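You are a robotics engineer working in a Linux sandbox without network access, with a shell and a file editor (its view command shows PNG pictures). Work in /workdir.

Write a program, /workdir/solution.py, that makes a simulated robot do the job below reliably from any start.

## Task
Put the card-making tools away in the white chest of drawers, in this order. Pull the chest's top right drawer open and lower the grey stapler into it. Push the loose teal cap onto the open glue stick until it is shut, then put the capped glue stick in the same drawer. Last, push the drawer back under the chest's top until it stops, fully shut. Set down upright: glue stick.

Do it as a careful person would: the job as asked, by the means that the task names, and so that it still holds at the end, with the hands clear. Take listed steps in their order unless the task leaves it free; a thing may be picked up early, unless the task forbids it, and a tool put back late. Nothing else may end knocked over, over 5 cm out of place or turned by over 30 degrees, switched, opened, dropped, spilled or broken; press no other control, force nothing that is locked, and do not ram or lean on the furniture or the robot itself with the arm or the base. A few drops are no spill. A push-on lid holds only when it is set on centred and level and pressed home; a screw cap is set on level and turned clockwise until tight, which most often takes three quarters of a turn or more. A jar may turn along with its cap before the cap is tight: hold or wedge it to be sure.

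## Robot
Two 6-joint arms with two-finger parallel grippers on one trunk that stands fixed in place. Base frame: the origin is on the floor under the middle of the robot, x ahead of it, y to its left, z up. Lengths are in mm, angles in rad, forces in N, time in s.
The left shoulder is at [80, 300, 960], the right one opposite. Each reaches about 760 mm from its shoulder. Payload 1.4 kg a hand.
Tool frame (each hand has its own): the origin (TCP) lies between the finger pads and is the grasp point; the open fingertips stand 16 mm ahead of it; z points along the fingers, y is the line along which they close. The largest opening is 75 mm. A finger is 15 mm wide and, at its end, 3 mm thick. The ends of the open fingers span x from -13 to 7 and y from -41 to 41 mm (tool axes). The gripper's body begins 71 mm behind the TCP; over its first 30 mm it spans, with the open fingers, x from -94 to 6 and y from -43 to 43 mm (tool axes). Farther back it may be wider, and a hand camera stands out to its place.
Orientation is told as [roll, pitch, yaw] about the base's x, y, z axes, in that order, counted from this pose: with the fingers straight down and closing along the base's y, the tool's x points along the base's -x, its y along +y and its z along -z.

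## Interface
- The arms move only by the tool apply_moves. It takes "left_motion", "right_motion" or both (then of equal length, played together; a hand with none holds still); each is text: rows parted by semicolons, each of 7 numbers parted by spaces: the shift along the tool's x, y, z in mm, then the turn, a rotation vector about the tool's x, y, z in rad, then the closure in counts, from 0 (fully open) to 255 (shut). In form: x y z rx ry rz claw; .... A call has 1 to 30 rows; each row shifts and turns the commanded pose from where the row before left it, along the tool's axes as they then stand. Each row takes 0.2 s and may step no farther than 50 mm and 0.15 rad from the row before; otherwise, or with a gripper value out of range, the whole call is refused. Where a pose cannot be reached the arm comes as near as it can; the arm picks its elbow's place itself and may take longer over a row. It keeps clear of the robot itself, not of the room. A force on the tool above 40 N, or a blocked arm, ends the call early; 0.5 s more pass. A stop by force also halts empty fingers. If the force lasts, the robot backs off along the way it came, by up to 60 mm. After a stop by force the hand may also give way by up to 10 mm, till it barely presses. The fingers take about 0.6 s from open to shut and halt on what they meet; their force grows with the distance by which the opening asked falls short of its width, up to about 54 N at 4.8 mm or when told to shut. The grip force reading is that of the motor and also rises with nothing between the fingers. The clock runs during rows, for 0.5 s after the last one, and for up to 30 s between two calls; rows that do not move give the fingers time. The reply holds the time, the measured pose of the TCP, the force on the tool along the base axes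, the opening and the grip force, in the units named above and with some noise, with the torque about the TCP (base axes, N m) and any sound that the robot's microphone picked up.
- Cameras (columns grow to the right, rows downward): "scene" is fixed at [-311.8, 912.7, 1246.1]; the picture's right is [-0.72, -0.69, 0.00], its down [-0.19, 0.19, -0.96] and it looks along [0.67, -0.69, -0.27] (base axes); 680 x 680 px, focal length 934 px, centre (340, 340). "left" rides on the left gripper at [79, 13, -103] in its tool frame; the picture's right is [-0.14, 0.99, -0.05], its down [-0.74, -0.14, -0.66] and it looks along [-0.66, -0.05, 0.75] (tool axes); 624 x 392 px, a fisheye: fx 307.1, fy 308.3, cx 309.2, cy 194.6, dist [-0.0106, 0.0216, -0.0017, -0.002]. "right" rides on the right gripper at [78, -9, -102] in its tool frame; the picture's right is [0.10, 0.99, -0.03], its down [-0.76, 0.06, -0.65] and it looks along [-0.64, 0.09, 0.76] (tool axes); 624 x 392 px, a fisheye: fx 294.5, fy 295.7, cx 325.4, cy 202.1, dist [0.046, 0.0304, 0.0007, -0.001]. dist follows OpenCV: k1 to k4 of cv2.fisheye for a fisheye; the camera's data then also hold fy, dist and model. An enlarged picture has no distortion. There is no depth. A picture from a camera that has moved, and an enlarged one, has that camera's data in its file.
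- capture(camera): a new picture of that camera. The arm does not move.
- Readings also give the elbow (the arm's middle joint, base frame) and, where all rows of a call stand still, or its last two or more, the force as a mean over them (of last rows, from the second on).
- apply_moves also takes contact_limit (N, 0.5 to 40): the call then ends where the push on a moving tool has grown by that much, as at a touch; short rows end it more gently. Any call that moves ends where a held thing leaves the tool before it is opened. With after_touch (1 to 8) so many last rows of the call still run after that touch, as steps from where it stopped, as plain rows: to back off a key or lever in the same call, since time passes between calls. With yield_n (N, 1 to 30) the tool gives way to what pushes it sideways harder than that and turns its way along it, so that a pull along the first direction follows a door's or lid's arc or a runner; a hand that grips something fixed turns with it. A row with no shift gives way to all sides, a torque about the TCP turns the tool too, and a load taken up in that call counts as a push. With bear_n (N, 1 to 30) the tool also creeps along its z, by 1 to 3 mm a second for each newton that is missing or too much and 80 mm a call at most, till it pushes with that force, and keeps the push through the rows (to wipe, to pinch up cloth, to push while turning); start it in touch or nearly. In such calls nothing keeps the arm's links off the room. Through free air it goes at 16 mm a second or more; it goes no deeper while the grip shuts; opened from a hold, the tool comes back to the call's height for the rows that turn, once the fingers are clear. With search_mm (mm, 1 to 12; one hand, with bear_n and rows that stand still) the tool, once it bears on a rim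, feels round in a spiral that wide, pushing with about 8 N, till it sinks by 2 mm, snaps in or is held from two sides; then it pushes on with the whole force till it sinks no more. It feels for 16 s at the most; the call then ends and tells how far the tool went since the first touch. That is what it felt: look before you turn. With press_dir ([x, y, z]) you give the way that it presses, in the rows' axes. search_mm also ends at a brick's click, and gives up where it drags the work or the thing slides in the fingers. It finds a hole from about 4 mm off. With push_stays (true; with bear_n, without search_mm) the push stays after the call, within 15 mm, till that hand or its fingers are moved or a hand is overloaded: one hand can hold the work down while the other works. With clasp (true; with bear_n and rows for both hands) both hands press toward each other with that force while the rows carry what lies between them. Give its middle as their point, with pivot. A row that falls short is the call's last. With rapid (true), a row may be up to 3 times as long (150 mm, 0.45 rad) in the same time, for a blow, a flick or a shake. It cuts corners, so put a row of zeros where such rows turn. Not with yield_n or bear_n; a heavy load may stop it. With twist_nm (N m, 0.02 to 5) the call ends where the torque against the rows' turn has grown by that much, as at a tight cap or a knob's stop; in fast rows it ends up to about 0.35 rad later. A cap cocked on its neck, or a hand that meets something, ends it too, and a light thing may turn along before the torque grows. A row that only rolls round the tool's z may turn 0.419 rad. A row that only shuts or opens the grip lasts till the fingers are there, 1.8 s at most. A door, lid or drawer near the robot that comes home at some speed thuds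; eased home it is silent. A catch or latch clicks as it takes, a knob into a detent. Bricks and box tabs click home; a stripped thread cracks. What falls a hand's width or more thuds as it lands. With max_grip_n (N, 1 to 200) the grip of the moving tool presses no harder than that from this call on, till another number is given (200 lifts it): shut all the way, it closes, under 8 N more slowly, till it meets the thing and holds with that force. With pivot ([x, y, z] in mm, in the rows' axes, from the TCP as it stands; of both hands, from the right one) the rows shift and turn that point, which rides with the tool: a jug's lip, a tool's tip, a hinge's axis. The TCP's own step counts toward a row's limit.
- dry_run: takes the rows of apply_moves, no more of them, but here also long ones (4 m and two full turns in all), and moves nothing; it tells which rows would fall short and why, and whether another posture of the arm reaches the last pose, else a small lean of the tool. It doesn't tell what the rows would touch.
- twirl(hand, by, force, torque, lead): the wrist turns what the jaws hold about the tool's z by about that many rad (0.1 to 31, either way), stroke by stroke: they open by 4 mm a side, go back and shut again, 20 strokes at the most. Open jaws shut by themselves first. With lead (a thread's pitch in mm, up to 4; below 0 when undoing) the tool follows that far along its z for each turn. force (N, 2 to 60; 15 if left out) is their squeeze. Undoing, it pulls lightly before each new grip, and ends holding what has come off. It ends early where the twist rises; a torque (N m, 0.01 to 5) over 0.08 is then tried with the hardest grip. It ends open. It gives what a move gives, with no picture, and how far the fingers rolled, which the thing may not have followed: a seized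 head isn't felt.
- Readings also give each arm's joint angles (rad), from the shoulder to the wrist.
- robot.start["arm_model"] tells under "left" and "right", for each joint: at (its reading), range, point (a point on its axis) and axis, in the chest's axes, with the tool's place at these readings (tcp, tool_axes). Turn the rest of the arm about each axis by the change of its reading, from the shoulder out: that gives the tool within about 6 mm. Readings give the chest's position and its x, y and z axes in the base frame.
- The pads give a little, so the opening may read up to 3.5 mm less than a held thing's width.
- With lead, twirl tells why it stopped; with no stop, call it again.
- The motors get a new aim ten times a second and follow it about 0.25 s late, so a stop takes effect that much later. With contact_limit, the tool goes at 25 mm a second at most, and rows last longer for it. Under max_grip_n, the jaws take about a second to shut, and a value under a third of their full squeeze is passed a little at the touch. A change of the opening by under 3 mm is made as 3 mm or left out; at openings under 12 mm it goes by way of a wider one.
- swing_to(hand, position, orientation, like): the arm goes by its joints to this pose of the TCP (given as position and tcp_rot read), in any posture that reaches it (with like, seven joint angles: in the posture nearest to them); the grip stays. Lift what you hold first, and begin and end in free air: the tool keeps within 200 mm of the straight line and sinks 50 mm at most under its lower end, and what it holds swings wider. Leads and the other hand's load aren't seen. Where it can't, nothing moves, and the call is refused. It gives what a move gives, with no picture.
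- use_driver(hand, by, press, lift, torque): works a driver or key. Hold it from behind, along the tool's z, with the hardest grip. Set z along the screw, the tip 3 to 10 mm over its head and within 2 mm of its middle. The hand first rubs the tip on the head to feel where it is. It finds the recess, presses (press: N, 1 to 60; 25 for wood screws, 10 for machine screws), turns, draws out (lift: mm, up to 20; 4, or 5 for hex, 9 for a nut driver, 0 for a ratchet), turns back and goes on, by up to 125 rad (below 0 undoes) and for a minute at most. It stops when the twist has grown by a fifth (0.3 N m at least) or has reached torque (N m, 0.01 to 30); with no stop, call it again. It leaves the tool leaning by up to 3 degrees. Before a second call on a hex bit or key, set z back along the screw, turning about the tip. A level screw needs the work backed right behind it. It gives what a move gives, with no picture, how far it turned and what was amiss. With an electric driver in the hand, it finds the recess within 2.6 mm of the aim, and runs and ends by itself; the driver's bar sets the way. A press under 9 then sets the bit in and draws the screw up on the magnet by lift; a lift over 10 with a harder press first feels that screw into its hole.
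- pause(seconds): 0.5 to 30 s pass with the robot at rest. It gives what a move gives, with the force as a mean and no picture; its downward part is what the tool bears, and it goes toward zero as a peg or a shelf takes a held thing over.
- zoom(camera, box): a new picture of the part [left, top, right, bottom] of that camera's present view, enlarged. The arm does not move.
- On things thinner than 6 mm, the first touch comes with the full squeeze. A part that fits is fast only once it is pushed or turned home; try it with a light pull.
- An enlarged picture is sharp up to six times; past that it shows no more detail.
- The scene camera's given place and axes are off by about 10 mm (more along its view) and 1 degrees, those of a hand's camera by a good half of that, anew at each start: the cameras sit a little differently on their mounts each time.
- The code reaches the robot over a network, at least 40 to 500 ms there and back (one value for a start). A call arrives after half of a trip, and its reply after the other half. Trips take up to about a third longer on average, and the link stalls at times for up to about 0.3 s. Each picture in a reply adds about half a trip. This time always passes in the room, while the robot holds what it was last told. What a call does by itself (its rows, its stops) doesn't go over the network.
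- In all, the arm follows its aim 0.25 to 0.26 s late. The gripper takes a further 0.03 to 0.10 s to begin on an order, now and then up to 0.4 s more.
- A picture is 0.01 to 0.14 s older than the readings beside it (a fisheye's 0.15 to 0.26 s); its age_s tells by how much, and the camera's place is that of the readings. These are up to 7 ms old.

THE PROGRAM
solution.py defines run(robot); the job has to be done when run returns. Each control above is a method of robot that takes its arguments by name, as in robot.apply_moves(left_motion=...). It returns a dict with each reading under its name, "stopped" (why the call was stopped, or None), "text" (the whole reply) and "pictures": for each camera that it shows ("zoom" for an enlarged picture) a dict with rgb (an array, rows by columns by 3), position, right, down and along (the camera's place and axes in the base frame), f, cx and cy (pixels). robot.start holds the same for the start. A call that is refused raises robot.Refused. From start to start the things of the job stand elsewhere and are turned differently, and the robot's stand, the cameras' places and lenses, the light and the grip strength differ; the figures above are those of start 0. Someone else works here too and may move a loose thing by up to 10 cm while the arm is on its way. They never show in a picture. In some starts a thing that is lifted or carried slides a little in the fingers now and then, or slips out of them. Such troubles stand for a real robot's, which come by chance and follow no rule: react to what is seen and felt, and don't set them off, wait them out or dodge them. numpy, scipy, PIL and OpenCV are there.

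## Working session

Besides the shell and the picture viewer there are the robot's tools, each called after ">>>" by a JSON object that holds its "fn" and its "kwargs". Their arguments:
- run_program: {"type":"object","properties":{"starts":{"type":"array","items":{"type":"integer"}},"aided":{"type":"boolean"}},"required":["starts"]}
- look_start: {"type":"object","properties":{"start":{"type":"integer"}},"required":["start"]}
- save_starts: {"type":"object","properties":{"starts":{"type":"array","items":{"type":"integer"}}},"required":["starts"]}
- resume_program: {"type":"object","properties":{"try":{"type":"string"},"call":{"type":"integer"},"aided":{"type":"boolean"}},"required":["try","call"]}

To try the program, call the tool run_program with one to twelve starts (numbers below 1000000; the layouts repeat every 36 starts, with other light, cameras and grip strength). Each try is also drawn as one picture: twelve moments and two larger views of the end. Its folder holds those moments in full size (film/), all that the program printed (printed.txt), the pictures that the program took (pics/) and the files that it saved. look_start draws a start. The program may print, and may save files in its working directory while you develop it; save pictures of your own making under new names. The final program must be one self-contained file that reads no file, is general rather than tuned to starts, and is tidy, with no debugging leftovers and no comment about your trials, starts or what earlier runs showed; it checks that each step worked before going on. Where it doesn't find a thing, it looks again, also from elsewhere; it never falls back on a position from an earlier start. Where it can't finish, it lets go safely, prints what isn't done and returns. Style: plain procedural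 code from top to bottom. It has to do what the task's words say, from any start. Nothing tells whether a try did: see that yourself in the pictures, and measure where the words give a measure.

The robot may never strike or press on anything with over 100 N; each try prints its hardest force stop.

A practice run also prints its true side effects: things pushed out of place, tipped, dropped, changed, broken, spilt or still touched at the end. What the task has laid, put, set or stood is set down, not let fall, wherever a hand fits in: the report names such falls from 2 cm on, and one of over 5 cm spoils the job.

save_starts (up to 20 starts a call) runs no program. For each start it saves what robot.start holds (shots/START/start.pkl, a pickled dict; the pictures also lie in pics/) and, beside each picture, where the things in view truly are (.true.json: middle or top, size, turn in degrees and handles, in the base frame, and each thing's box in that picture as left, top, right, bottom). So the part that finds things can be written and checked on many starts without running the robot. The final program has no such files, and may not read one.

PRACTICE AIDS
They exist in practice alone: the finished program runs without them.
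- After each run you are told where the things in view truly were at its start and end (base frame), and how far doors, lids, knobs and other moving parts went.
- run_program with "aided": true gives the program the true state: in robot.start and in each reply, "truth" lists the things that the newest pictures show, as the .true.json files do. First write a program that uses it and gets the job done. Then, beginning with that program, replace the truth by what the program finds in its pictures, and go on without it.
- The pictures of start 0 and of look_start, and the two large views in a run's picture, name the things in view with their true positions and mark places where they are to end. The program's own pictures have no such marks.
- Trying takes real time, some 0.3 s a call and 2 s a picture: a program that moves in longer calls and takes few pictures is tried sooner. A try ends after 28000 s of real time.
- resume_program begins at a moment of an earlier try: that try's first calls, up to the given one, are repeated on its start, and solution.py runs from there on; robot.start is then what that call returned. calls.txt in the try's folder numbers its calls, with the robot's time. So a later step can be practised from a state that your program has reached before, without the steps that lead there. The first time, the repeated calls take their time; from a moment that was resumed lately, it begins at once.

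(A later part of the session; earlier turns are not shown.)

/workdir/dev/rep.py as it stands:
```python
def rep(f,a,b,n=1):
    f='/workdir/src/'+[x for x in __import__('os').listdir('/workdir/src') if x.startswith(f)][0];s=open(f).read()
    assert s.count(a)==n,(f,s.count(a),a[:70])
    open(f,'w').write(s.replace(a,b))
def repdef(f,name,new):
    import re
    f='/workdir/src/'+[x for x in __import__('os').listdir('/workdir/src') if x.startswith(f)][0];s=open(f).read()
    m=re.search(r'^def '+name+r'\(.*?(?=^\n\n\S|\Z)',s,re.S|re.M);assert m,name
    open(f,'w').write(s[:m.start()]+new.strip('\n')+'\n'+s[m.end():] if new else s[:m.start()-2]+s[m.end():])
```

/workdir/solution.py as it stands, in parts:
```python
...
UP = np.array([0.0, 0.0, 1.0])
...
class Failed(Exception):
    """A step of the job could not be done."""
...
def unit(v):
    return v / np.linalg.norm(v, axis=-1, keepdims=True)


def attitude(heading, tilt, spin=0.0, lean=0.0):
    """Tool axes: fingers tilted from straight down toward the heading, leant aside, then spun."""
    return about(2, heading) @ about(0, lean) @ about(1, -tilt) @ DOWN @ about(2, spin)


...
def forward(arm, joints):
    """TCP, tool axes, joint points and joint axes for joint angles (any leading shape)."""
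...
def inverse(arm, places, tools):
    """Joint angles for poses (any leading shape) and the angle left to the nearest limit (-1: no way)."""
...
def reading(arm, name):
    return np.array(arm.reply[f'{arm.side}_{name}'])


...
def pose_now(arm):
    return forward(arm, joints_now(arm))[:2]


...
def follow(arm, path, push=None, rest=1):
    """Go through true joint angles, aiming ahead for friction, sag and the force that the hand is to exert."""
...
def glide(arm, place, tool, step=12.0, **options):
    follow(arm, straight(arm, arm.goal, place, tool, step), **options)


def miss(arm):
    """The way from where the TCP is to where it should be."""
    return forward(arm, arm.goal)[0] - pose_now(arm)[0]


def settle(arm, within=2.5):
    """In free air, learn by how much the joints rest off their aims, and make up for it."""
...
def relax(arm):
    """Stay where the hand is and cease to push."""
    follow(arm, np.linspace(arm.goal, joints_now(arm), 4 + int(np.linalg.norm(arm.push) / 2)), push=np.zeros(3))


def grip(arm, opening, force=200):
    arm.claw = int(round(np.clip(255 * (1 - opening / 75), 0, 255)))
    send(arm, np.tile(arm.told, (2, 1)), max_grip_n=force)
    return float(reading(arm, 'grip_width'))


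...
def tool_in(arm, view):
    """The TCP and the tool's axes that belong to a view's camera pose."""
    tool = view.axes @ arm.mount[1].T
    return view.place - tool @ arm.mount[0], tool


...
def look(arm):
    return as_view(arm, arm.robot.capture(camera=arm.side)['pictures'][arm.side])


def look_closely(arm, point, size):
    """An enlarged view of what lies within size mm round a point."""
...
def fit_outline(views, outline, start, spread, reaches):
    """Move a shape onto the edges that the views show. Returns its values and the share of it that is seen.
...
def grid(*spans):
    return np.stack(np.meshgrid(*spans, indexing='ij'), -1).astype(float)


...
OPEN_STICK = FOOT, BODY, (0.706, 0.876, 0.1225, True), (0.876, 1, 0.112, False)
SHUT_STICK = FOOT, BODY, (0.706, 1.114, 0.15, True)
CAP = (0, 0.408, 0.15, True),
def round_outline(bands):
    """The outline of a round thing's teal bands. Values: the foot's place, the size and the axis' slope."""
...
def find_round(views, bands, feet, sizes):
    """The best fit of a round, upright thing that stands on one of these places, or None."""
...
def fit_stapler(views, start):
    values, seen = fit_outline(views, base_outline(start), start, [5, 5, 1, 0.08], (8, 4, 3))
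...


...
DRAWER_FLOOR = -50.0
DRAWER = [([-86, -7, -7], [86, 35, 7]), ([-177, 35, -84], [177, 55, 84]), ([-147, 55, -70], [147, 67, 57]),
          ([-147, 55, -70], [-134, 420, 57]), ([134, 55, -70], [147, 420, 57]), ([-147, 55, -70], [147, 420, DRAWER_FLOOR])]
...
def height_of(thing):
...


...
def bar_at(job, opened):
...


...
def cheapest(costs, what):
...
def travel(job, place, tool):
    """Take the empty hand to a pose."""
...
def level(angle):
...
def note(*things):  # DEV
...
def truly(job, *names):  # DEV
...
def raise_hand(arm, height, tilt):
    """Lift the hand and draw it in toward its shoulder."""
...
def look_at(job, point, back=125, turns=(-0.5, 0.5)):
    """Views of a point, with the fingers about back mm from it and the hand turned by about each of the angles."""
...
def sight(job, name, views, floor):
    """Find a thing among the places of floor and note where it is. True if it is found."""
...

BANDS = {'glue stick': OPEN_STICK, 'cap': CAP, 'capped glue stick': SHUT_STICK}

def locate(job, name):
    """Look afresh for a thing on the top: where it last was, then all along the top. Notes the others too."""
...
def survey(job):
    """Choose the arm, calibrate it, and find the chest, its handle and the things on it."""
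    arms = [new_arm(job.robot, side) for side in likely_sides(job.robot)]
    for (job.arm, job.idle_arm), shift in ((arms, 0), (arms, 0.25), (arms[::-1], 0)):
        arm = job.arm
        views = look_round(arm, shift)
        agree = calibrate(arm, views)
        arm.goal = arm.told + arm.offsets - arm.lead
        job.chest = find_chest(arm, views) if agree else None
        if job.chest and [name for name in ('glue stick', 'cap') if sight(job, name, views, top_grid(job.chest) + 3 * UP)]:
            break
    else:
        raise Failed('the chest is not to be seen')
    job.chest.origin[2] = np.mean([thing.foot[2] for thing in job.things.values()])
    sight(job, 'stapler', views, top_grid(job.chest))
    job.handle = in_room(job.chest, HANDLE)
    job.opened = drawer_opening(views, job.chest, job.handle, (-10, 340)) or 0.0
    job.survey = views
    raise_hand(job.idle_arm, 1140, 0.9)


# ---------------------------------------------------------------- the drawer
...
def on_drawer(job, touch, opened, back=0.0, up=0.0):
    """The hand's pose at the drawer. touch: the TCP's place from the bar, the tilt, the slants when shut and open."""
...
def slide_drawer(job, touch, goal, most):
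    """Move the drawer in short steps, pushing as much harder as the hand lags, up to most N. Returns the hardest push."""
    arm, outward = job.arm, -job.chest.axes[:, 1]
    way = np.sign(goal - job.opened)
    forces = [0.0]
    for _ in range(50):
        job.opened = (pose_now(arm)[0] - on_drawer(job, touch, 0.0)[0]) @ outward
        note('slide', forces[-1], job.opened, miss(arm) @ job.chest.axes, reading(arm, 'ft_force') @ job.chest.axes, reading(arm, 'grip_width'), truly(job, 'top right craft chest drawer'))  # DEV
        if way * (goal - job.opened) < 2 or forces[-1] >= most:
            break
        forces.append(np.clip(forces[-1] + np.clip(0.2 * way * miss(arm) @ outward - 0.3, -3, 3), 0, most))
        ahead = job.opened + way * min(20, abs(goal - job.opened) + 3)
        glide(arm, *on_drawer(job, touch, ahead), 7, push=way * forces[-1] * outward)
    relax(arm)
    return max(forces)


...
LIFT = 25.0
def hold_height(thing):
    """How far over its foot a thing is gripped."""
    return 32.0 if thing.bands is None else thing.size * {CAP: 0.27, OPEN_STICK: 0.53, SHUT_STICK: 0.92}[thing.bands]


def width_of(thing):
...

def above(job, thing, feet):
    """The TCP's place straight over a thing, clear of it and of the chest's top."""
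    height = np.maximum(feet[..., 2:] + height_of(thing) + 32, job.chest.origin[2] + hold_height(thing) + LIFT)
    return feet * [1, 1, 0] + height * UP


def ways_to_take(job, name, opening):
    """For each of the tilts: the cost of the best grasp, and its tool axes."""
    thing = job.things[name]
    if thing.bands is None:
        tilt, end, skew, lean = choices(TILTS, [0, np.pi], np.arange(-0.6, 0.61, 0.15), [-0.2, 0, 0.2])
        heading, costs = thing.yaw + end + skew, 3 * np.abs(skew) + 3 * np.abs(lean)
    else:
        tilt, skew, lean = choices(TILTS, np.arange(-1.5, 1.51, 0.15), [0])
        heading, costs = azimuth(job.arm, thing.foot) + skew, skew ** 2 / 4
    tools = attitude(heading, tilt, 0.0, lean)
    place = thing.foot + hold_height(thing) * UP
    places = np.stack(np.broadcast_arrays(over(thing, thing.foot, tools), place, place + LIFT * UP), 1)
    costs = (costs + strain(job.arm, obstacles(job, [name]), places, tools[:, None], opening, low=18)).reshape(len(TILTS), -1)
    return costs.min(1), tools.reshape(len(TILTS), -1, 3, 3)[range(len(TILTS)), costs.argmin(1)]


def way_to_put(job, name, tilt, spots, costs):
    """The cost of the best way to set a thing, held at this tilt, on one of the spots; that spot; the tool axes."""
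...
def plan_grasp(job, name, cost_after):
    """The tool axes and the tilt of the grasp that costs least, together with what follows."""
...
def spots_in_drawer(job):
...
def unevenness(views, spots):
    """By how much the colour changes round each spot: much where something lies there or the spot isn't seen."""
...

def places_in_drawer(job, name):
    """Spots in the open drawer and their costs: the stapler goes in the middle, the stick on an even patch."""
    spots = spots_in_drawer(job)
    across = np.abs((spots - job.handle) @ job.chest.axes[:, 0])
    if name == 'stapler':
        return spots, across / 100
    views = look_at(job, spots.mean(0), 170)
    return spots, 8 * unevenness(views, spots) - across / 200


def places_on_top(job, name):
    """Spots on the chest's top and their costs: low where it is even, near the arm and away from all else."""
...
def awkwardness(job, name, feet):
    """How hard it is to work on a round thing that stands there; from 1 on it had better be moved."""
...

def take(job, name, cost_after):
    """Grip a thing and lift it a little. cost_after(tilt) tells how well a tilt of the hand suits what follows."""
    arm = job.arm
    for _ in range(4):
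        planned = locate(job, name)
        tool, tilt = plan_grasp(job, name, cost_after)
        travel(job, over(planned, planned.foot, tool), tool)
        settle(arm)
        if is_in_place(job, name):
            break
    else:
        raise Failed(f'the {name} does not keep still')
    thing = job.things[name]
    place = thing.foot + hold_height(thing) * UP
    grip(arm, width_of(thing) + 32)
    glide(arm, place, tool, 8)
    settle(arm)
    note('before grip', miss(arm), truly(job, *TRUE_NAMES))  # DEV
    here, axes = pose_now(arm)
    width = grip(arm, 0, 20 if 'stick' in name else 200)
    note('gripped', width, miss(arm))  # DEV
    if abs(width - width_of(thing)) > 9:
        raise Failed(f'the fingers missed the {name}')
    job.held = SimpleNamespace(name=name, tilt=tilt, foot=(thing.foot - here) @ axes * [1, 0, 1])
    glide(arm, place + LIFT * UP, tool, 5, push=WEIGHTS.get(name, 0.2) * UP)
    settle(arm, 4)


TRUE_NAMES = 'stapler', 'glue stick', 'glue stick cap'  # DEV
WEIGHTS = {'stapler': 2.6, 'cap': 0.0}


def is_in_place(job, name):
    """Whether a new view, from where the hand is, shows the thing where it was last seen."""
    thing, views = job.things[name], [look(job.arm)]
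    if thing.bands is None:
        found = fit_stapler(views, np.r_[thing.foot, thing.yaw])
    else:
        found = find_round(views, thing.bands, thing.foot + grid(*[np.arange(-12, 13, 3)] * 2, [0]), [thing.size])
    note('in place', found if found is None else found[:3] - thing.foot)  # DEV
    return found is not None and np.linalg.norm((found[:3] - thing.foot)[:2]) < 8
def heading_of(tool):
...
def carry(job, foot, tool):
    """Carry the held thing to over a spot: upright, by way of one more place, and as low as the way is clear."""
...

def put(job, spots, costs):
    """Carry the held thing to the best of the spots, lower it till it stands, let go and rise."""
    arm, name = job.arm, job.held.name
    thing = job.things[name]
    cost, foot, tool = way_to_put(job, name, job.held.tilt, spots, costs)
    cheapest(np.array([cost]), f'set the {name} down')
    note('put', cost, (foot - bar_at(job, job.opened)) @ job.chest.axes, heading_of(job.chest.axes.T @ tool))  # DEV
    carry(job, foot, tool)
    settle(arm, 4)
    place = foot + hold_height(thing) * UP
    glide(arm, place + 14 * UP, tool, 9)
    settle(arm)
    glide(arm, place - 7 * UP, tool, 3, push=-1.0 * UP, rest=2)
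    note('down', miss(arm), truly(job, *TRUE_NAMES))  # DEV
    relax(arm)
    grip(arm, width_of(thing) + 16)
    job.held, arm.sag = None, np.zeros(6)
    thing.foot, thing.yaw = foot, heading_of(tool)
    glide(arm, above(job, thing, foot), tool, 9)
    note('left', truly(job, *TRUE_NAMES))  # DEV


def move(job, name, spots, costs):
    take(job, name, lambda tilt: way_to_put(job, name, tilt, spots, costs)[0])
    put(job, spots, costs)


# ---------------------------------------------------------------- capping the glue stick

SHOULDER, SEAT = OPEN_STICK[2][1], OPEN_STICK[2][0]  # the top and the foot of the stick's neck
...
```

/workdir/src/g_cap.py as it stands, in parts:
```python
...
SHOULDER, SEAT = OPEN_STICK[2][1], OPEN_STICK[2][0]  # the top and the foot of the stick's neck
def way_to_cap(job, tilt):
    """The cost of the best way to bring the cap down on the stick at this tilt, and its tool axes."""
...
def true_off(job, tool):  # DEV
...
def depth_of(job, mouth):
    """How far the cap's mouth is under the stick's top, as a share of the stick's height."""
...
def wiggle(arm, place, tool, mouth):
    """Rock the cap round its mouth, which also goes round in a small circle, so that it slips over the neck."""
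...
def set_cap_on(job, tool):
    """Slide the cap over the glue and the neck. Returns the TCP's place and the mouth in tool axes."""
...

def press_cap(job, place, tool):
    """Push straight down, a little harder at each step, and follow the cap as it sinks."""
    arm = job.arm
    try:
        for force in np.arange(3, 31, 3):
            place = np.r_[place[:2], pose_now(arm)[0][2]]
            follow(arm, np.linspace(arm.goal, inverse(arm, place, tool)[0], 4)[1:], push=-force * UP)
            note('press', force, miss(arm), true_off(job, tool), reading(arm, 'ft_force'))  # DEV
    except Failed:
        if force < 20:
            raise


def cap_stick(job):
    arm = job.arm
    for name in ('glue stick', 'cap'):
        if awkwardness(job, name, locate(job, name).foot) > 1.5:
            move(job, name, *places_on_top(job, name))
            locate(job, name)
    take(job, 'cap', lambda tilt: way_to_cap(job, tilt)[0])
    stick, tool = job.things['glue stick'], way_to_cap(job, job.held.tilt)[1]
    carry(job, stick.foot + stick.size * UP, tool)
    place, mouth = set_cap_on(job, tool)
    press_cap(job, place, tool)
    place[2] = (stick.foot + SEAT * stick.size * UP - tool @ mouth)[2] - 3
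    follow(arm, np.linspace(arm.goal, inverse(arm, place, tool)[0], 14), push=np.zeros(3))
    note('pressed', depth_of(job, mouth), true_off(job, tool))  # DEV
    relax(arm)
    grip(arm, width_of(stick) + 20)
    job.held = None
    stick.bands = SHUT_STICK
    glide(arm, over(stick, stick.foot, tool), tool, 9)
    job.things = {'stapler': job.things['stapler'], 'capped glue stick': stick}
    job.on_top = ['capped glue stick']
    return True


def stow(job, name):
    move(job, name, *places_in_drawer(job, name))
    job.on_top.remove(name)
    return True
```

View /workdir/runs/015_start55/film.png

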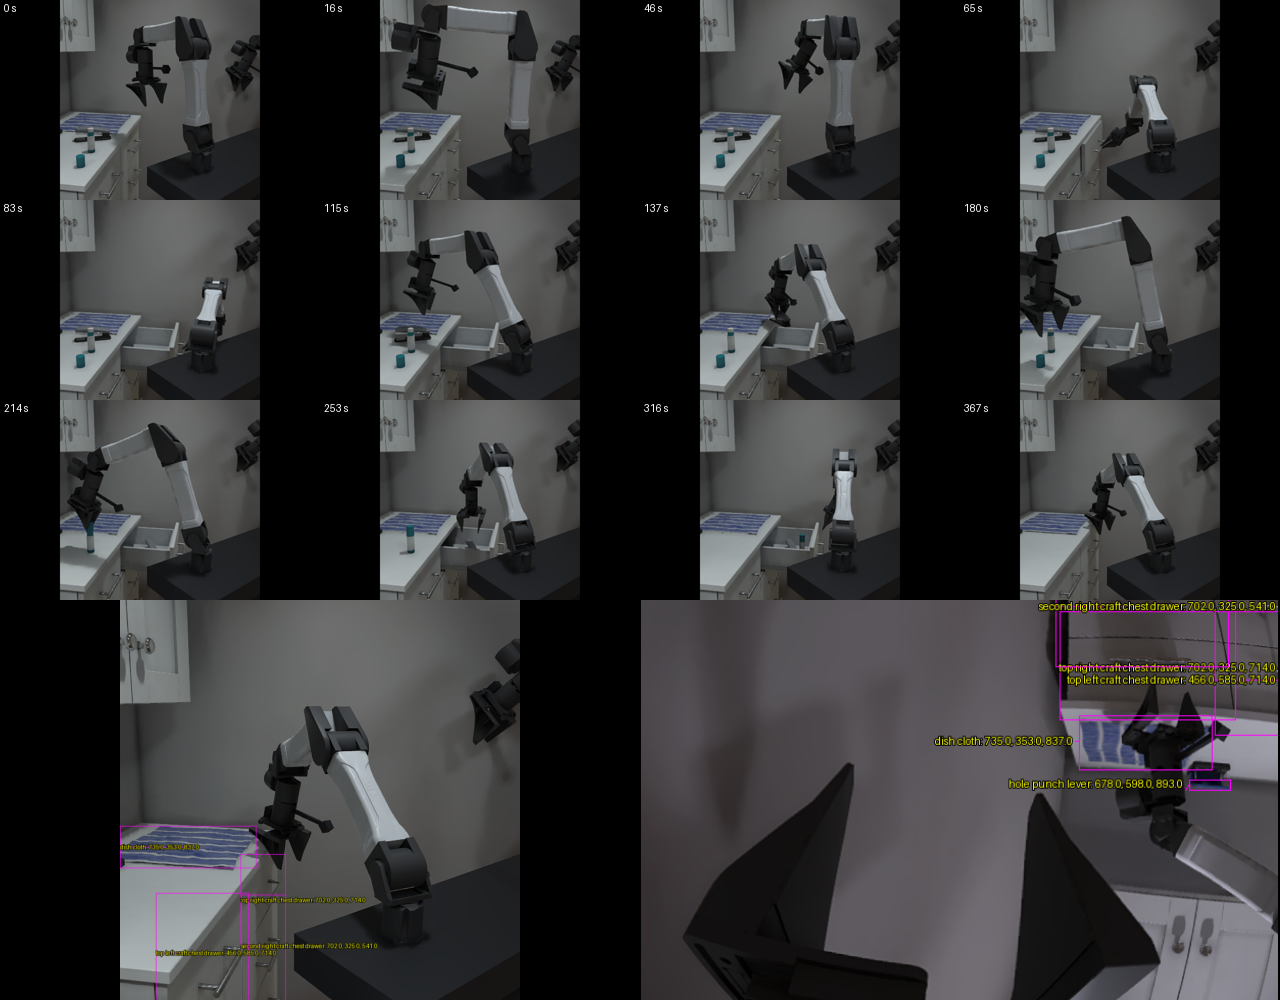

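```bash
cd /workdir/dev && python - <<'E'
from rep import *
rep('f_','''def above(job, thing, feet):''','''def astride(thing, tools):
    """The TCP's place where the open fingers stand on both sides of a thing while its near end is still in view."""
    return thing.foot + hold_height(thing) * UP + 28 * (thing.bands is None) * unit(tools[..., 0] * [1, 1, 0])


def above(job, thing, feet):''')
rep('f_',"np.broadcast_arrays(over(thing, thing.foot, tools), place, place + LIFT * UP)","np.broadcast_arrays(over(thing, tools), astride(thing, tools), place, place + LIFT * UP)")
repdef('f_','over','''
def over(thing, tools):
    """The TCP's place over and before a thing, from which the camera sees all of it."""
    return thing.foot + (height_of(thing) + 34) * UP + 40 * unit(tools[..., 0] * [1, 1, 0])
''')
repdef('f_','take','''
def take(job, name, cost_after):
    """Grip a thing and lift it a little. cost_after(tilt) tells how well a tilt of the hand suits what follows."""
    arm = job.arm
    for _ in range(4):
        thing = locate(job, name)
        tool, tilt = plan_grasp(job, name, cost_after)
        if reach_round(job, thing, tool):
            break
    else:
        raise Failed(f'the {name} does not keep still')
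    place = thing.foot + hold_height(thing) * UP
    glide(arm, place, tool, 8)
    settle(arm)
    note('before grip', miss(arm), truly(job, *TRUE_NAMES))  # DEV
    here, axes = pose_now(arm)
    width = grip(arm, 0, 20 if thing.bands == OPEN_STICK else 200)
    note('gripped', width, miss(arm))  # DEV
    if abs(width - width_of(thing)) > 9:
        raise Failed(f'the fingers missed the {name}')
    job.held = SimpleNamespace(name=name, tilt=tilt, foot=(thing.foot - here) @ axes * [1, 0, 1])
    glide(arm, place + LIFT * UP, tool, 5, push=WEIGHTS.get(name, 0.2) * UP)
    settle(arm, 4)
    note('lifted', truly(job, *TRUE_NAMES))  # DEV


def reach_round(job, thing, tool):
    """Bring the open fingers down on both sides of a thing. False if it is no longer where it was seen."""
    arm = job.arm
    travel(job, over(thing, tool), tool)
    grip(arm, width_of(thing) + 32)
    settle(arm)
    if not is_in_place(job, thing):
        return False
    glide(arm, astride(thing, tool), tool, 8)
    note('astride', miss(arm))  # DEV
    if np.linalg.norm(miss(arm)) < 9 and is_in_place(job, thing):
        return True
    glide(arm, over(thing, tool), tool, 8)
    return False
''')
repdef('f_','is_in_place','''
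def is_in_place(job, thing):
    """Whether a new view, from where the hand is, shows the thing about where it was last seen. Notes its place."""
    views = [look(job.arm)]
    if thing.bands is None:
        found = fit_stapler(views, np.r_[thing.foot, thing.yaw])
    else:
        found = find_round(views, thing.bands, thing.foot + grid(*[np.arange(-12, 13, 3)] * 2, [0]), [thing.size])
    note('in place', found if found is None else found[:3] - thing.foot)  # DEV
    if found is None or np.linalg.norm(found[:2] - thing.foot[:2]) > 8:
        return False
    thing.foot = found[:3]
    return True


def look_in_hand(job):
    """See how a round thing sits in the fingers: notes its foot and the tilt that has it upright."""
    arm, held = job.arm, job.held
    thing, (place, axes) = job.things[held.name], pose_now(arm)
    view = look_closely(arm, place + axes @ held.foot + height_of(thing) / 2 * UP, 1.7 * thing.size)
    place, axes = tool_in(arm, view)
    start = np.r_[place + axes @ held.foot, thing.size, 0, 0]
    ahead = level(heading_of(axes))
    spread = np.vstack([np.diag([2, 2, 5, 1, 0.02, 0.02]), 0.12 * np.r_[-hold_height(thing) * ahead, 0, ahead[:2]]])
    values, seen = fit_outline([view], round_outline(thing.bands), start, spread, (14, 8, 4, 2, 1))
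    job.log.append((view, start, values, arm.reply.get('truth')))  # DEV
    note('in hand', seen, (values[:3] - place) @ axes - held.foot, values[4:] @ ahead[:2], truly(job, *TRUE_NAMES))  # DEV
    if seen > 0.5:
        axis = np.r_[values[4:], 1] @ axes
        held.foot, held.tilt = (values[:3] - place) @ axes, np.arctan2(-axis[0], -axis[2])
    return seen > 0.5
''')
repdef('f_','put','''
def put(job, spots, costs):
    """Carry the held thing to the best of the spots, lower it till it stands, let go and rise."""
    arm, held = job.arm, job.held
    thing = job.things[held.name]
    for attempt in range(3):
        tilt = held.tilt
        cost, foot, tool = way_to_put(job, held.name, tilt, spots, costs)
        cheapest(np.array([cost]), f'set the {held.name} down')
        note('put', cost, tilt, (foot - bar_at(job, job.opened)) @ job.chest.axes, heading_of(job.chest.axes.T @ tool))  # DEV
        carry(job, foot, tool)
        settle(arm, 4)
        glide(arm, foot + 18 * UP - tool @ held.foot, tool, 9)
        if thing.bands is None or not look_in_hand(job) or abs(held.tilt - tilt) < 0.1 or attempt == 2:
            break
        glide(arm, above(job, thing, foot), tool, 9)
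    tool = attitude(heading_of(tool), tilt + np.clip(held.tilt - tilt, -0.1, 0.1))
    glide(arm, foot + 10 * UP - tool @ held.foot, tool, 4)
    glide(arm, foot - 6 * UP - tool @ held.foot, tool, 3, push=-1.0 * UP, rest=2)
    note('down', miss(arm), truly(job, *TRUE_NAMES))  # DEV
    if miss(arm)[2] < -30:
        raise Failed(f'something is in the way of the {held.name}')
    relax(arm)
    grip(arm, width_of(thing) + 16)
    job.held, arm.sag = None, np.zeros(6)
    thing.foot, thing.yaw = foot, heading_of(tool)
    glide(arm, above(job, thing, foot), tool, 9)
    note('left', truly(job, *TRUE_NAMES))  # DEV
''')
repdef('f_','move','''
def move(job, name, spots, costs):
    if job.held is None:
        take(job, name, lambda tilt: way_to_put(job, name, tilt, spots, costs)[0])
    put(job, spots, costs)
''')
repdef('f_','places_in_drawer','''
def places_in_drawer(job, name):
    """Spots in the open drawer and their costs: the stapler goes in the middle, the stick on an even patch."""
    spots = spots_in_drawer(job)
    across = np.abs((spots - job.handle) @ job.chest.axes[:, 0])
    return spots, across / 100 if name == 'stapler' else 8 * unevenness(job.drawer_views, spots) - across / 200
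''')
rep('f_',"SHUT_STICK: 0.92}","SHUT_STICK: 0.96}")
repdef('g_','press_cap','''
def press_cap(job, place, tool, mouth):
    """Push straight down, a little harder at each step, and follow the cap as it sinks. Then ease off."""
    arm, stick = job.arm, job.things['glue stick']
    try:
        for force in np.arange(3, 31, 3):
            place = np.r_[place[:2], pose_now(arm)[0][2]]
            follow(arm, np.linspace(arm.goal, inverse(arm, place, tool)[0], 4)[1:], push=-force * UP)
            note('press', force, depth_of(job, mouth), miss(arm), true_off(job, tool), reading(arm, 'ft_force'))  # DEV
            if depth_of(job, mouth) > 0.55:
                break
    except Failed as stop:
        note('press stopped', stop)  # DEV
    place[2] = (stick.foot + SEAT * stick.size * UP - tool @ mouth)[2] - 3
    follow(arm, np.linspace(arm.goal, inverse(arm, place, tool)[0], 14), push=np.zeros(3))
    note('pressed', depth_of(job, mouth), true_off(job, tool))  # DEV
    relax(arm)


def cap_holds(job, tool, mouth):
    """Lift the cap a little and see whether the stick comes along. If so, the hand now holds the capped stick."""
    arm, stick, loose = job.arm, job.things['glue stick'], job.held
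    place, axes = pose_now(arm)
    job.things[CAPPED] = SimpleNamespace(bands=SHUT_STICK, foot=stick.foot, size=stick.size)
    job.held = SimpleNamespace(name=CAPPED, tilt=loose.tilt, foot=mouth - SEAT * stick.size * axes[2])
    feet = []
    for lift in (0, 12):
        glide(arm, place + lift * UP, tool, 3)
        feet.append(job.held.foot if look_in_hand(job) else np.nan)
    note('pull', feet[1] - feet[0])  # DEV
    if np.linalg.norm(feet[1] - feet[0]) < 3:
        del job.things['glue stick'], job.things['cap']
        job.on_top = [CAPPED]
        return True
    del job.things[CAPPED]
    job.held = loose
    glide(arm, place, tool, 3)
    return False
''')
repdef('g_','cap_stick','''
def cap_stick(job):
    for name in ('glue stick', 'cap'):
        if awkwardness(job, name, (job.things.get(name) or locate(job, name)).foot) > 1.5:
            move(job, name, *places_on_top(job, name))
    locate(job, 'glue stick')
    take(job, 'cap', lambda tilt: way_to_cap(job, tilt)[0])
    stick, tool = job.things['glue stick'], way_to_cap(job, job.held.tilt)[1]
    carry(job, stick.foot + stick.size * UP, tool)
    place, mouth = set_cap_on(job, tool)
    for _ in range(3):
        press_cap(job, place, tool, mouth)
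        if cap_holds(job, tool, mouth):
            return True
        wiggle(job.arm, place, tool, mouth)
    return False
''')
repdef('g_','stow','')
rep('e_',"BANDS = {'glue stick': OPEN_STICK, 'cap': CAP, 'capped glue stick': SHUT_STICK}","CAPPED = 'capped glue stick'\nBANDS = {'glue stick': OPEN_STICK, 'cap': CAP, CAPPED: SHUT_STICK}")
rep('e_',"ahead = job.opened + way * min(20, abs(goal - job.opened) + 3)\n        glide(arm, *on_drawer(job, touch, ahead), 7,","pace = 20 if way > 0 or job.opened > 40 else 8\n        ahead = job.opened + way * min(pace, abs(goal - job.opened) + 3)\n        glide(arm, *on_drawer(job, touch, ahead), 0.35 * pace,")
open('/workdir/src/h_run.py','w').write('''

# ---------------------------------------------------------------- the job

def stow(job, name):
    """Put a thing in the drawer and look whether it is there."""
    move(job, name, *places_in_drawer(job, name))
    job.on_top.remove(name)
    job.drawer_views = look_at(job, spots_in_drawer(job).mean(0), 170)
    floor = grid(np.arange(-135, 136, 3), np.arange(66, job.opened + 80, 3), [DRAWER_FLOOR + 2])[:, :, 0]
    was = job.things[name]  # DEV
    seen = sight(job, name, job.drawer_views, bar_at(job, job.opened) + floor @ job.chest.axes.T)
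    note('IN DRAWER', name, seen, job.things[name].foot - was.foot)  # DEV
    return True


def let_go(job):
    """After a mishap: set down on the chest's top what is still held, or else open the fingers and rise."""
    arm = job.arm
    place, tool = forward(arm, arm.goal)[:2]
    if job.held and reading(arm, 'grip_width') > 15:
        spots, costs = places_on_top(job, job.held.name)
        glide(arm, np.r_[place[:2], max(place[2], job.chest.origin[2] - (tool @ job.held.foot)[2]) + 15], tool, 6)
        put(job, np.vstack([spots, job.things[job.held.name].foot]), np.r_[costs, 0.5])
    else:
        job.held = None
        if reading(arm, 'grip_width') > 3:
            grip(arm, reading(arm, 'grip_width') + 20)
        glide(arm, place - 20 * tool[:, 2] + 20 * UP, tool, 6, push=np.zeros(3))


def attempt(job, step, *details):
    """Do a step, anew after each mishap, till its check holds."""
    trouble = 'it did not come right'
    for _ in range(5):
        try:
            if step(job, *details):
                return
        except (Failed, job.robot.Refused) as mishap:
            trouble = mishap
            note('MISHAP', step.__name__, mishap, truly(job, *TRUE_NAMES)); print('MISHAP', step.__name__, str(mishap)[:90])  # DEV
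        try:
            let_go(job)
        except (Failed, job.robot.Refused) as mishap:
            trouble = mishap
            note('MISHAP let go', mishap); print('MISHAP let go', str(mishap)[:90])  # DEV
    raise Failed(trouble)


def run(robot):
    job = SimpleNamespace(robot=robot, things={}, clutter=[], sizes=(78, 85, 92), on_top=['stapler', 'glue stick', 'cap'],
                          held=None, drawer_force=26)
    job.log = []  # DEV
    steps = [('find the chest', survey), ('open the drawer', open_drawer), ('put the stapler in', stow, 'stapler'),
             ('cap the glue stick', cap_stick), ('put the glue stick in', stow, CAPPED), ('shut the drawer', shut_drawer)]
    try:
        while steps:
            note('STEP', steps[0][0])  # DEV
            attempt(job, *steps[0][1:])
            del steps[0]
    except Failed as trouble:
        print(f"Not done: {', '.join(step[0] for step in steps)} ({trouble}).")
    try:
        raise_hand(job.arm, 1050, 0.4)
    except (Failed, robot.Refused) as trouble:
        print(f'The hand could not be drawn back ({trouble}).')
    import pickle; job.arm.robot = job.robot = job.idle_arm.robot = job.survey = job.views = None; pickle.dump(job, open('log.pkl', 'wb'))  # DEV
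''')
rep('e_',"    raise_hand(job.idle_arm, 1140, 0.9)\n","    raise_hand(job.idle_arm, 1140, 0.9)\n    return True\n")
E
cd .. && cat > dev/build.sh <<'E'
cd /workdir && cat src/*.py > solution.py && python -c "import solution" && (python -m pyflakes solution.py 2>/dev/null; true)
E
sh dev/build.sh; tail -30 src/g_cap.py | head -5
```

```text
    feet = []
    for lift in (0, 12):
        glide(arm, place + lift * UP, tool, 3)
        feet.append(job.held.foot if look_in_hand(job) else np.nan)
    note('pull', feet[1] - feet[0])  # DEV
```

>>> {"fn": "run_program", "kwargs": {"starts": [42,39,41,53], "aided": true}}

```text
start 42: the program ran to its end; ended at 429 s after 222 calls; force stops 0; side effects: none; picture: runs/016_start42/film.png
truly, at the start (base frame, mm): top right craft chest drawer middle [287.0, -870.0, 725.0], slid to 0.0 (shut 0.0, open 333.0); stapler middle [383.0, -636.0, 864.0], turned -78.0 degrees; glue stick middle [538.0, -552.0, 894.0], turned 28.0 degrees; paper offcut middle [536.0, -200.0, 788.0], its own corners [[489.0, -161.0, 788.0], [564.0, -255.0, 788.0], [583.0, -239.0, 788.0], [508.0, -146.0, 788.0]], 100% lying open; glue stick cap middle [528.0, -479.0, 866.0], turned -152.0 degrees; tea bag pocket middle [593.0, -108.0, 788.0], its own corners [[543.0, -94.0, 788.0], [588.0, -160.0, 788.0], [643.0, -122.0, 788.0], [597.0, -57.0, 788.0]], 100% lying open; card blank middle [660.0, -197.0, 788.0], its own corners [[667.0, -124.0, 788.0], [588.0, -214.0, 788.0], [652.0, -270.0, 788.0], [731.0, -180.0, 788.0]], 100% lying open; dye pump middle [714.0, -365.0, 942.0], slid to -0.0 (shut 0.0, open 13.0); walnut dye bottle middle [719.0, -377.0, 849.0], turned -158.0 degrees; stapler arm middle [383.0,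 -637.0, 889.0], turned to -0.0 degrees (shut 0.0, open 9.0); top left craft chest drawer middle [541.0, -618.0, 725.0], slid to 0.0 (shut 0.0, open 333.0); tea bag pocket middle [664.0, -31.0, 788.0], its own corners [[658.0, 21.0, 788.0], [614.0, -46.0, 788.0], [669.0, -82.0, 788.0], [713.0, -16.0, 788.0]], 100% lying open; tea bag pocket middle [727.0, -102.0, 788.0], its own corners [[739.0, -51.0, 788.0], [675.0, -99.0, 788.0], [715.0, -152.0, 788.0], [779.0, -104.0, 788.0]], 100% lying open; wooden tray middle [816.0, -242.0, 799.0], turned -131.0 degrees; paper offcut middle [789.0, -135.0, 788.0], its own corners [[797.0, -105.0, 788.0], [764.0, -155.0, 788.0], [780.0, -166.0, 788.0], [813.0, -116.0, 788.0]], 100% lying open; tea jug middle [826.0, -445.0, 838.0], turned -36.0 degrees
truly, at the end (base frame, mm): top right craft chest drawer middle [287.0, -870.0, 725.0], slid to -0.0 (shut 0.0, open 333.0); stapler middle [261.0, -847.0, 711.0], turned -118.0 degrees; glue stick middle [348.0, -787.0, 737.0], turned -76.0 degrees; glue stick cap middle [348.0, -787.0, 773.0], turned 92.0 degrees
truly, parts that move: top right craft chest drawer slides from 0 (shut) to 333 (open) mm: 0 at the start, 0 to 205.8 on the way, -0 at the end; dye pump slides from 0 (shut) to 13 (open) mm: -0 at the start, -0 to -0 on the way, -0 at the end; stapler arm turns from 0 (shut) to 9 (open) degrees: -0 at the start, -0 to -0 on the way, -0 at the end; top left craft chest drawer slides from 0 (shut) to 333 (open) mm: 0 at the start, 0 to 0 on the way, 0 at the end; second right craft chest drawer slides from 0 (shut) to 333 (open) mm: 0 at the start, 0 to 0 on the way, 0 at the end; third right craft chest drawer slides from 0 (shut) to 333 (open) mm: 0 at the start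, 0 to 0 on the way, 0 at the end; brick folder flap turns from 0 (shut) to 178 (open) degrees: -0 at the start, -0 to -0 on the way, -0 at the end; wave folder flap turns from 0 (shut) to 178 (open) degrees: -0 at the start, -0 to -0 on the way, -0 at the end

start 39: the program ran to its end; ended at 400 s after 215 calls; force stops 0; side effects: none; picture: runs/016_start39/film.png
truly, at the start (base frame, mm): top right craft chest drawer middle [704.0, 493.0, 726.0], slid to 0.0 (shut 0.0, open 333.0); stapler middle [475.0, 603.0, 864.0], turned -143.0 degrees; glue stick middle [408.0, 632.0, 891.0], turned 36.0 degrees; glue stick cap middle [304.0, 703.0, 865.0], turned -71.0 degrees; paper offcut middle [13.0, 675.0, 788.0], its own corners [[-21.0, 624.0, 788.0], [65.0, 708.0, 788.0], [47.0, 726.0, 788.0], [-39.0, 642.0, 788.0]], 100% lying open; dye pump middle [163.0, 877.0, 943.0], slid to -0.0 (shut 0.0, open 13.0); walnut dye bottle middle [172.0, 887.0, 849.0], turned -40.0 degrees; card blank middle [-2.0, 798.0, 788.0], its own corners [[-76.0, 798.0, 788.0], [22.0, 728.0, 788.0], [71.0, 797.0, 788.0], [-26.0, 867.0, 788.0]], 100% lying open; stapler arm middle [474.0, 602.0, 889.0], turned to -0.0 degrees (shut 0.0, open 9.0); top left craft chest drawer middle [428.0, 721.0, 726.0], slid to 0.0 (shut 0.0, open 333.0); tea bag pocket middle [-84.0, 723.0, 788.0], its own corners [[-93.0, 671.0, 788.0], [-32.0, 723.0, 788.0], [-75.0, 774.0, 788.0], [-136.0, 722.0, 788.0]], 100% lying open; tea jug middle [238.0, 977.0, 838.0], turned 49.0 degrees; wooden tray middle [36.0, 961.0, 800.0], turned -43.0 degrees; tea bag pocket middle [-104.0, 856.0, 788.0], its own corners [[-155.0, 863.0, 788.0], [-101.0, 804.0, 788.0], [-52.0, 848.0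, 788.0], [-106.0, 907.0, 788.0]], 100% lying open; tea bag pocket middle [-168.0, 786.0, 788.0], its own corners [[-219.0, 775.0, 788.0], [-148.0, 738.0, 788.0], [-117.0, 796.0, 788.0], [-188.0, 833.0, 788.0]], 100% lying open; paper offcut middle [-76.0, 920.0, 788.0], its own corners [[-108.0, 925.0, 788.0], [-54.0, 897.0, 788.0], [-45.0, 915.0, 788.0], [-98.0, 943.0, 788.0]], 100% lying open
truly, at the end (base frame, mm): top right craft chest drawer middle [704.0, 493.0, 726.0], slid to -0.0 (shut 0.0, open 333.0); stapler middle [719.0, 460.0, 711.0], turned 159.0 degrees; glue stick middle [597.0, 523.0, 734.0], turned -46.0 degrees
truly, parts that move: top right craft chest drawer slides from 0 (shut) to 333 (open) mm: 0 at the start, 0 to 230.7 on the way, -0 at the end; dye pump slides from 0 (shut) to 13 (open) mm: -0 at the start, -0 to -0 on the way, -0 at the end; stapler arm turns from 0 (shut) to 9 (open) degrees: -0 at the start, -0 to -0 on the way, -0 at the end; top left craft chest drawer slides from 0 (shut) to 333 (open) mm: 0 at the start, 0 to 0 on the way, 0 at the end; second right craft chest drawer slides from 0 (shut) to 333 (open) mm: 0 at the start, 0 to 0 on the way, 0 at the end; third right craft chest drawer slides from 0 (shut) to 333 (open) mm: 0 at the start, 0 to 0 on the way, 0 at the end; hole punch lever turns from 0 (shut) to 16 (open) degrees: -0 at the start, -0 to -0 on the way, -0 at the end; second left craft chest drawer slides from 0 (shut) to 333 (open) mm: 0 at the start, 0 to 0 on the way, 0 at the end
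MISHAP open_drawer the drawer's handle is not to be seen
MISHAP open_drawer the drawer's handle is not to be seen

start 41: the program ran to its end; ended at 453 s after 266 calls; force stops 0; side effects: none; picture: runs/016_start41/film.png
truly, at the start (base frame, mm): top right craft chest drawer middle [325.0, -913.0, 720.0], slid to 0.0 (shut 0.0, open 333.0); stapler middle [542.0, -655.0, 859.0], turned 143.0 degrees; glue stick middle [641.0, -522.0, 886.0], turned 23.0 degrees; paper offcut middle [650.0, -276.0, 783.0], its own corners [[607.0, -232.0, 783.0], [671.0, -334.0, 783.0], [692.0, -320.0, 783.0], [629.0, -219.0, 783.0]], 100% lying open; glue stick cap middle [616.0, -566.0, 860.0], turned -140.0 degrees; tea bag pocket middle [717.0, -192.0, 783.0], its own corners [[669.0, -172.0, 783.0], [707.0, -243.0, 783.0], [765.0, -211.0, 783.0], [727.0, -141.0, 783.0]], 100% lying open; stapler arm middle [541.0, -655.0, 884.0], turned to -0.0 degrees (shut 0.0, open 9.0); card blank middle [773.0, -288.0, 783.0], its own corners [[789.0, -216.0, 783.0], [700.0, -296.0, 783.0], [757.0, -359.0, 783.0], [846.0, -279.0, 783.0]], 100% lying open; dye pump middle [798.0, -459.0, 937.0], slid to -0.0 (shut 0.0, open 13.0); walnut dye bottle middle [810.0, -466.0, 844.0], turned -118.0 degrees; tea bag pocket middle [797.0, -123.0, 783.0], its own corners [[797.0, -71.0, 783.0], [746.0, -133.0, 783.0], [796.0, -175.0, 783.0], [848.0, -113.0, 783.0]], 100% lying open
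truly, at the end (base frame, mm): top right craft chest drawer middle [195.0, -747.0, 720.0], slid to 210.4 (shut 0.0, open 333.0); stapler middle [542.0, -655.0, 859.0], turned 143.0 degrees; top right craft chest drawer inside top [229.0, -792.0, 686.0], turned -142.0 degrees; glue stick middle [641.0, -522.0, 886.0], turned 23.0 degrees; stapler arm middle [541.0, -655.0, 884.0], turned to -0.0 degrees (shut 0.0, open 9.0); glue stick cap middle [616.0, -566.0, 860.0], turned -140.0 degrees
truly, parts that move: top right craft chest drawer slides from 0 (shut) to 333 (open) mm: 0 at the start, 0 to 210.4 on the way, 210.4 at the end; stapler arm turns from 0 (shut) to 9 (open) degrees: -0 at the start, -0 to -0 on the way, -0 at the end; dye pump slides from 0 (shut) to 13 (open) mm: -0 at the start, -0 to -0 on the way, -0 at the end; second right craft chest drawer slides from 0 (shut) to 333 (open) mm: 0 at the start, 0 to 0 on the way, 0 at the end; third right craft chest drawer slides from 0 (shut) to 333 (open) mm: 0 at the start, 0 to 0 on the way, 0 at the end; top left craft chest drawer slides from 0 (shut) to 333 (open) mm: 0 at the start, 0 to 0 on the way, 0 at the end; brick folder flap turns from 0 (shut) to 178 (open) degrees: -0 at the start, -0 to -0 on the way, -0 at the end; wave folder flap turns from 0 (shut) to 178 (open) degrees: -0 at the start, -0 to -0 on the way, -0 at the end
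MISHAP stow the stapler does not keep still
MISHAP stow the stapler does not keep still
MISHAP stow the stapler does not keep still
MISHAP stow the stapler does not keep still
MISHAP stow the stapler does not keep still
Not done: put the stapler in, cap the glue stick, put the glue stick in, shut the drawer (the stapler does not keep still).

start 53: the program ran to its end; ended at 543 s after 237 calls; force stops 0; side effects: none; picture: runs/016_start53/film.png
truly, at the start (base frame, mm): top right craft chest drawer middle [369.0, -825.0, 726.0], slid to 0.0 (shut 0.0, open 333.0); stapler middle [440.0, -626.0, 865.0], turned 124.0 degrees; glue stick middle [565.0, -558.0, 894.0], turned -57.0 degrees; stapler arm middle [439.0, -625.0, 890.0], turned to -0.0 degrees (shut 0.0, open 9.0); dish cloth middle [398.0, -857.0, 849.0], its own corners [[388.0, -635.0, 850.0], [185.0, -859.0, 850.0], [406.0, -1068.0, 850.0], [609.0, -844.0, 851.0]], 100% lying open
truly, at the end (base frame, mm): top right craft chest drawer middle [369.0, -825.0, 726.0], slid to -0.0 (shut 0.0, open 333.0); glue stick middle [430.0, -744.0, 738.0], turned 32.0 degrees
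truly, parts that move: top right craft chest drawer slides from 0 (shut) to 333 (open) mm: 0 at the start, 0 to 205.6 on the way, -0 at the end; stapler arm turns from 0 (shut) to 9 (open) degrees: -0 at the start, -0 to -0 on the way, -0 at the end; second right craft chest drawer slides from 0 (shut) to 333 (open) mm: 0 at the start, 0 to 0 on the way, 0 at the end; third right craft chest drawer slides from 0 (shut) to 333 (open) mm: 0 at the start, 0 to 0 on the way, 0 at the end; top left craft chest drawer slides from 0 (shut) to 333 (open) mm: 0 at the start, 0 to 0 on the way, 0 at the end; wave folder flap turns from 0 (shut) to 178 (open) degrees: -0 at the start, -0 to -0 on the way, -0 at the end; brick folder flap turns from 0 (shut) to 178 (open) degrees: -0 at the start, -0 to -0 on the way, -0 at the end; hole punch lever turns from 0 (shut) to 16 (open) degrees: -0 at the start, -0 to -0 on the way, -0 at the end
```

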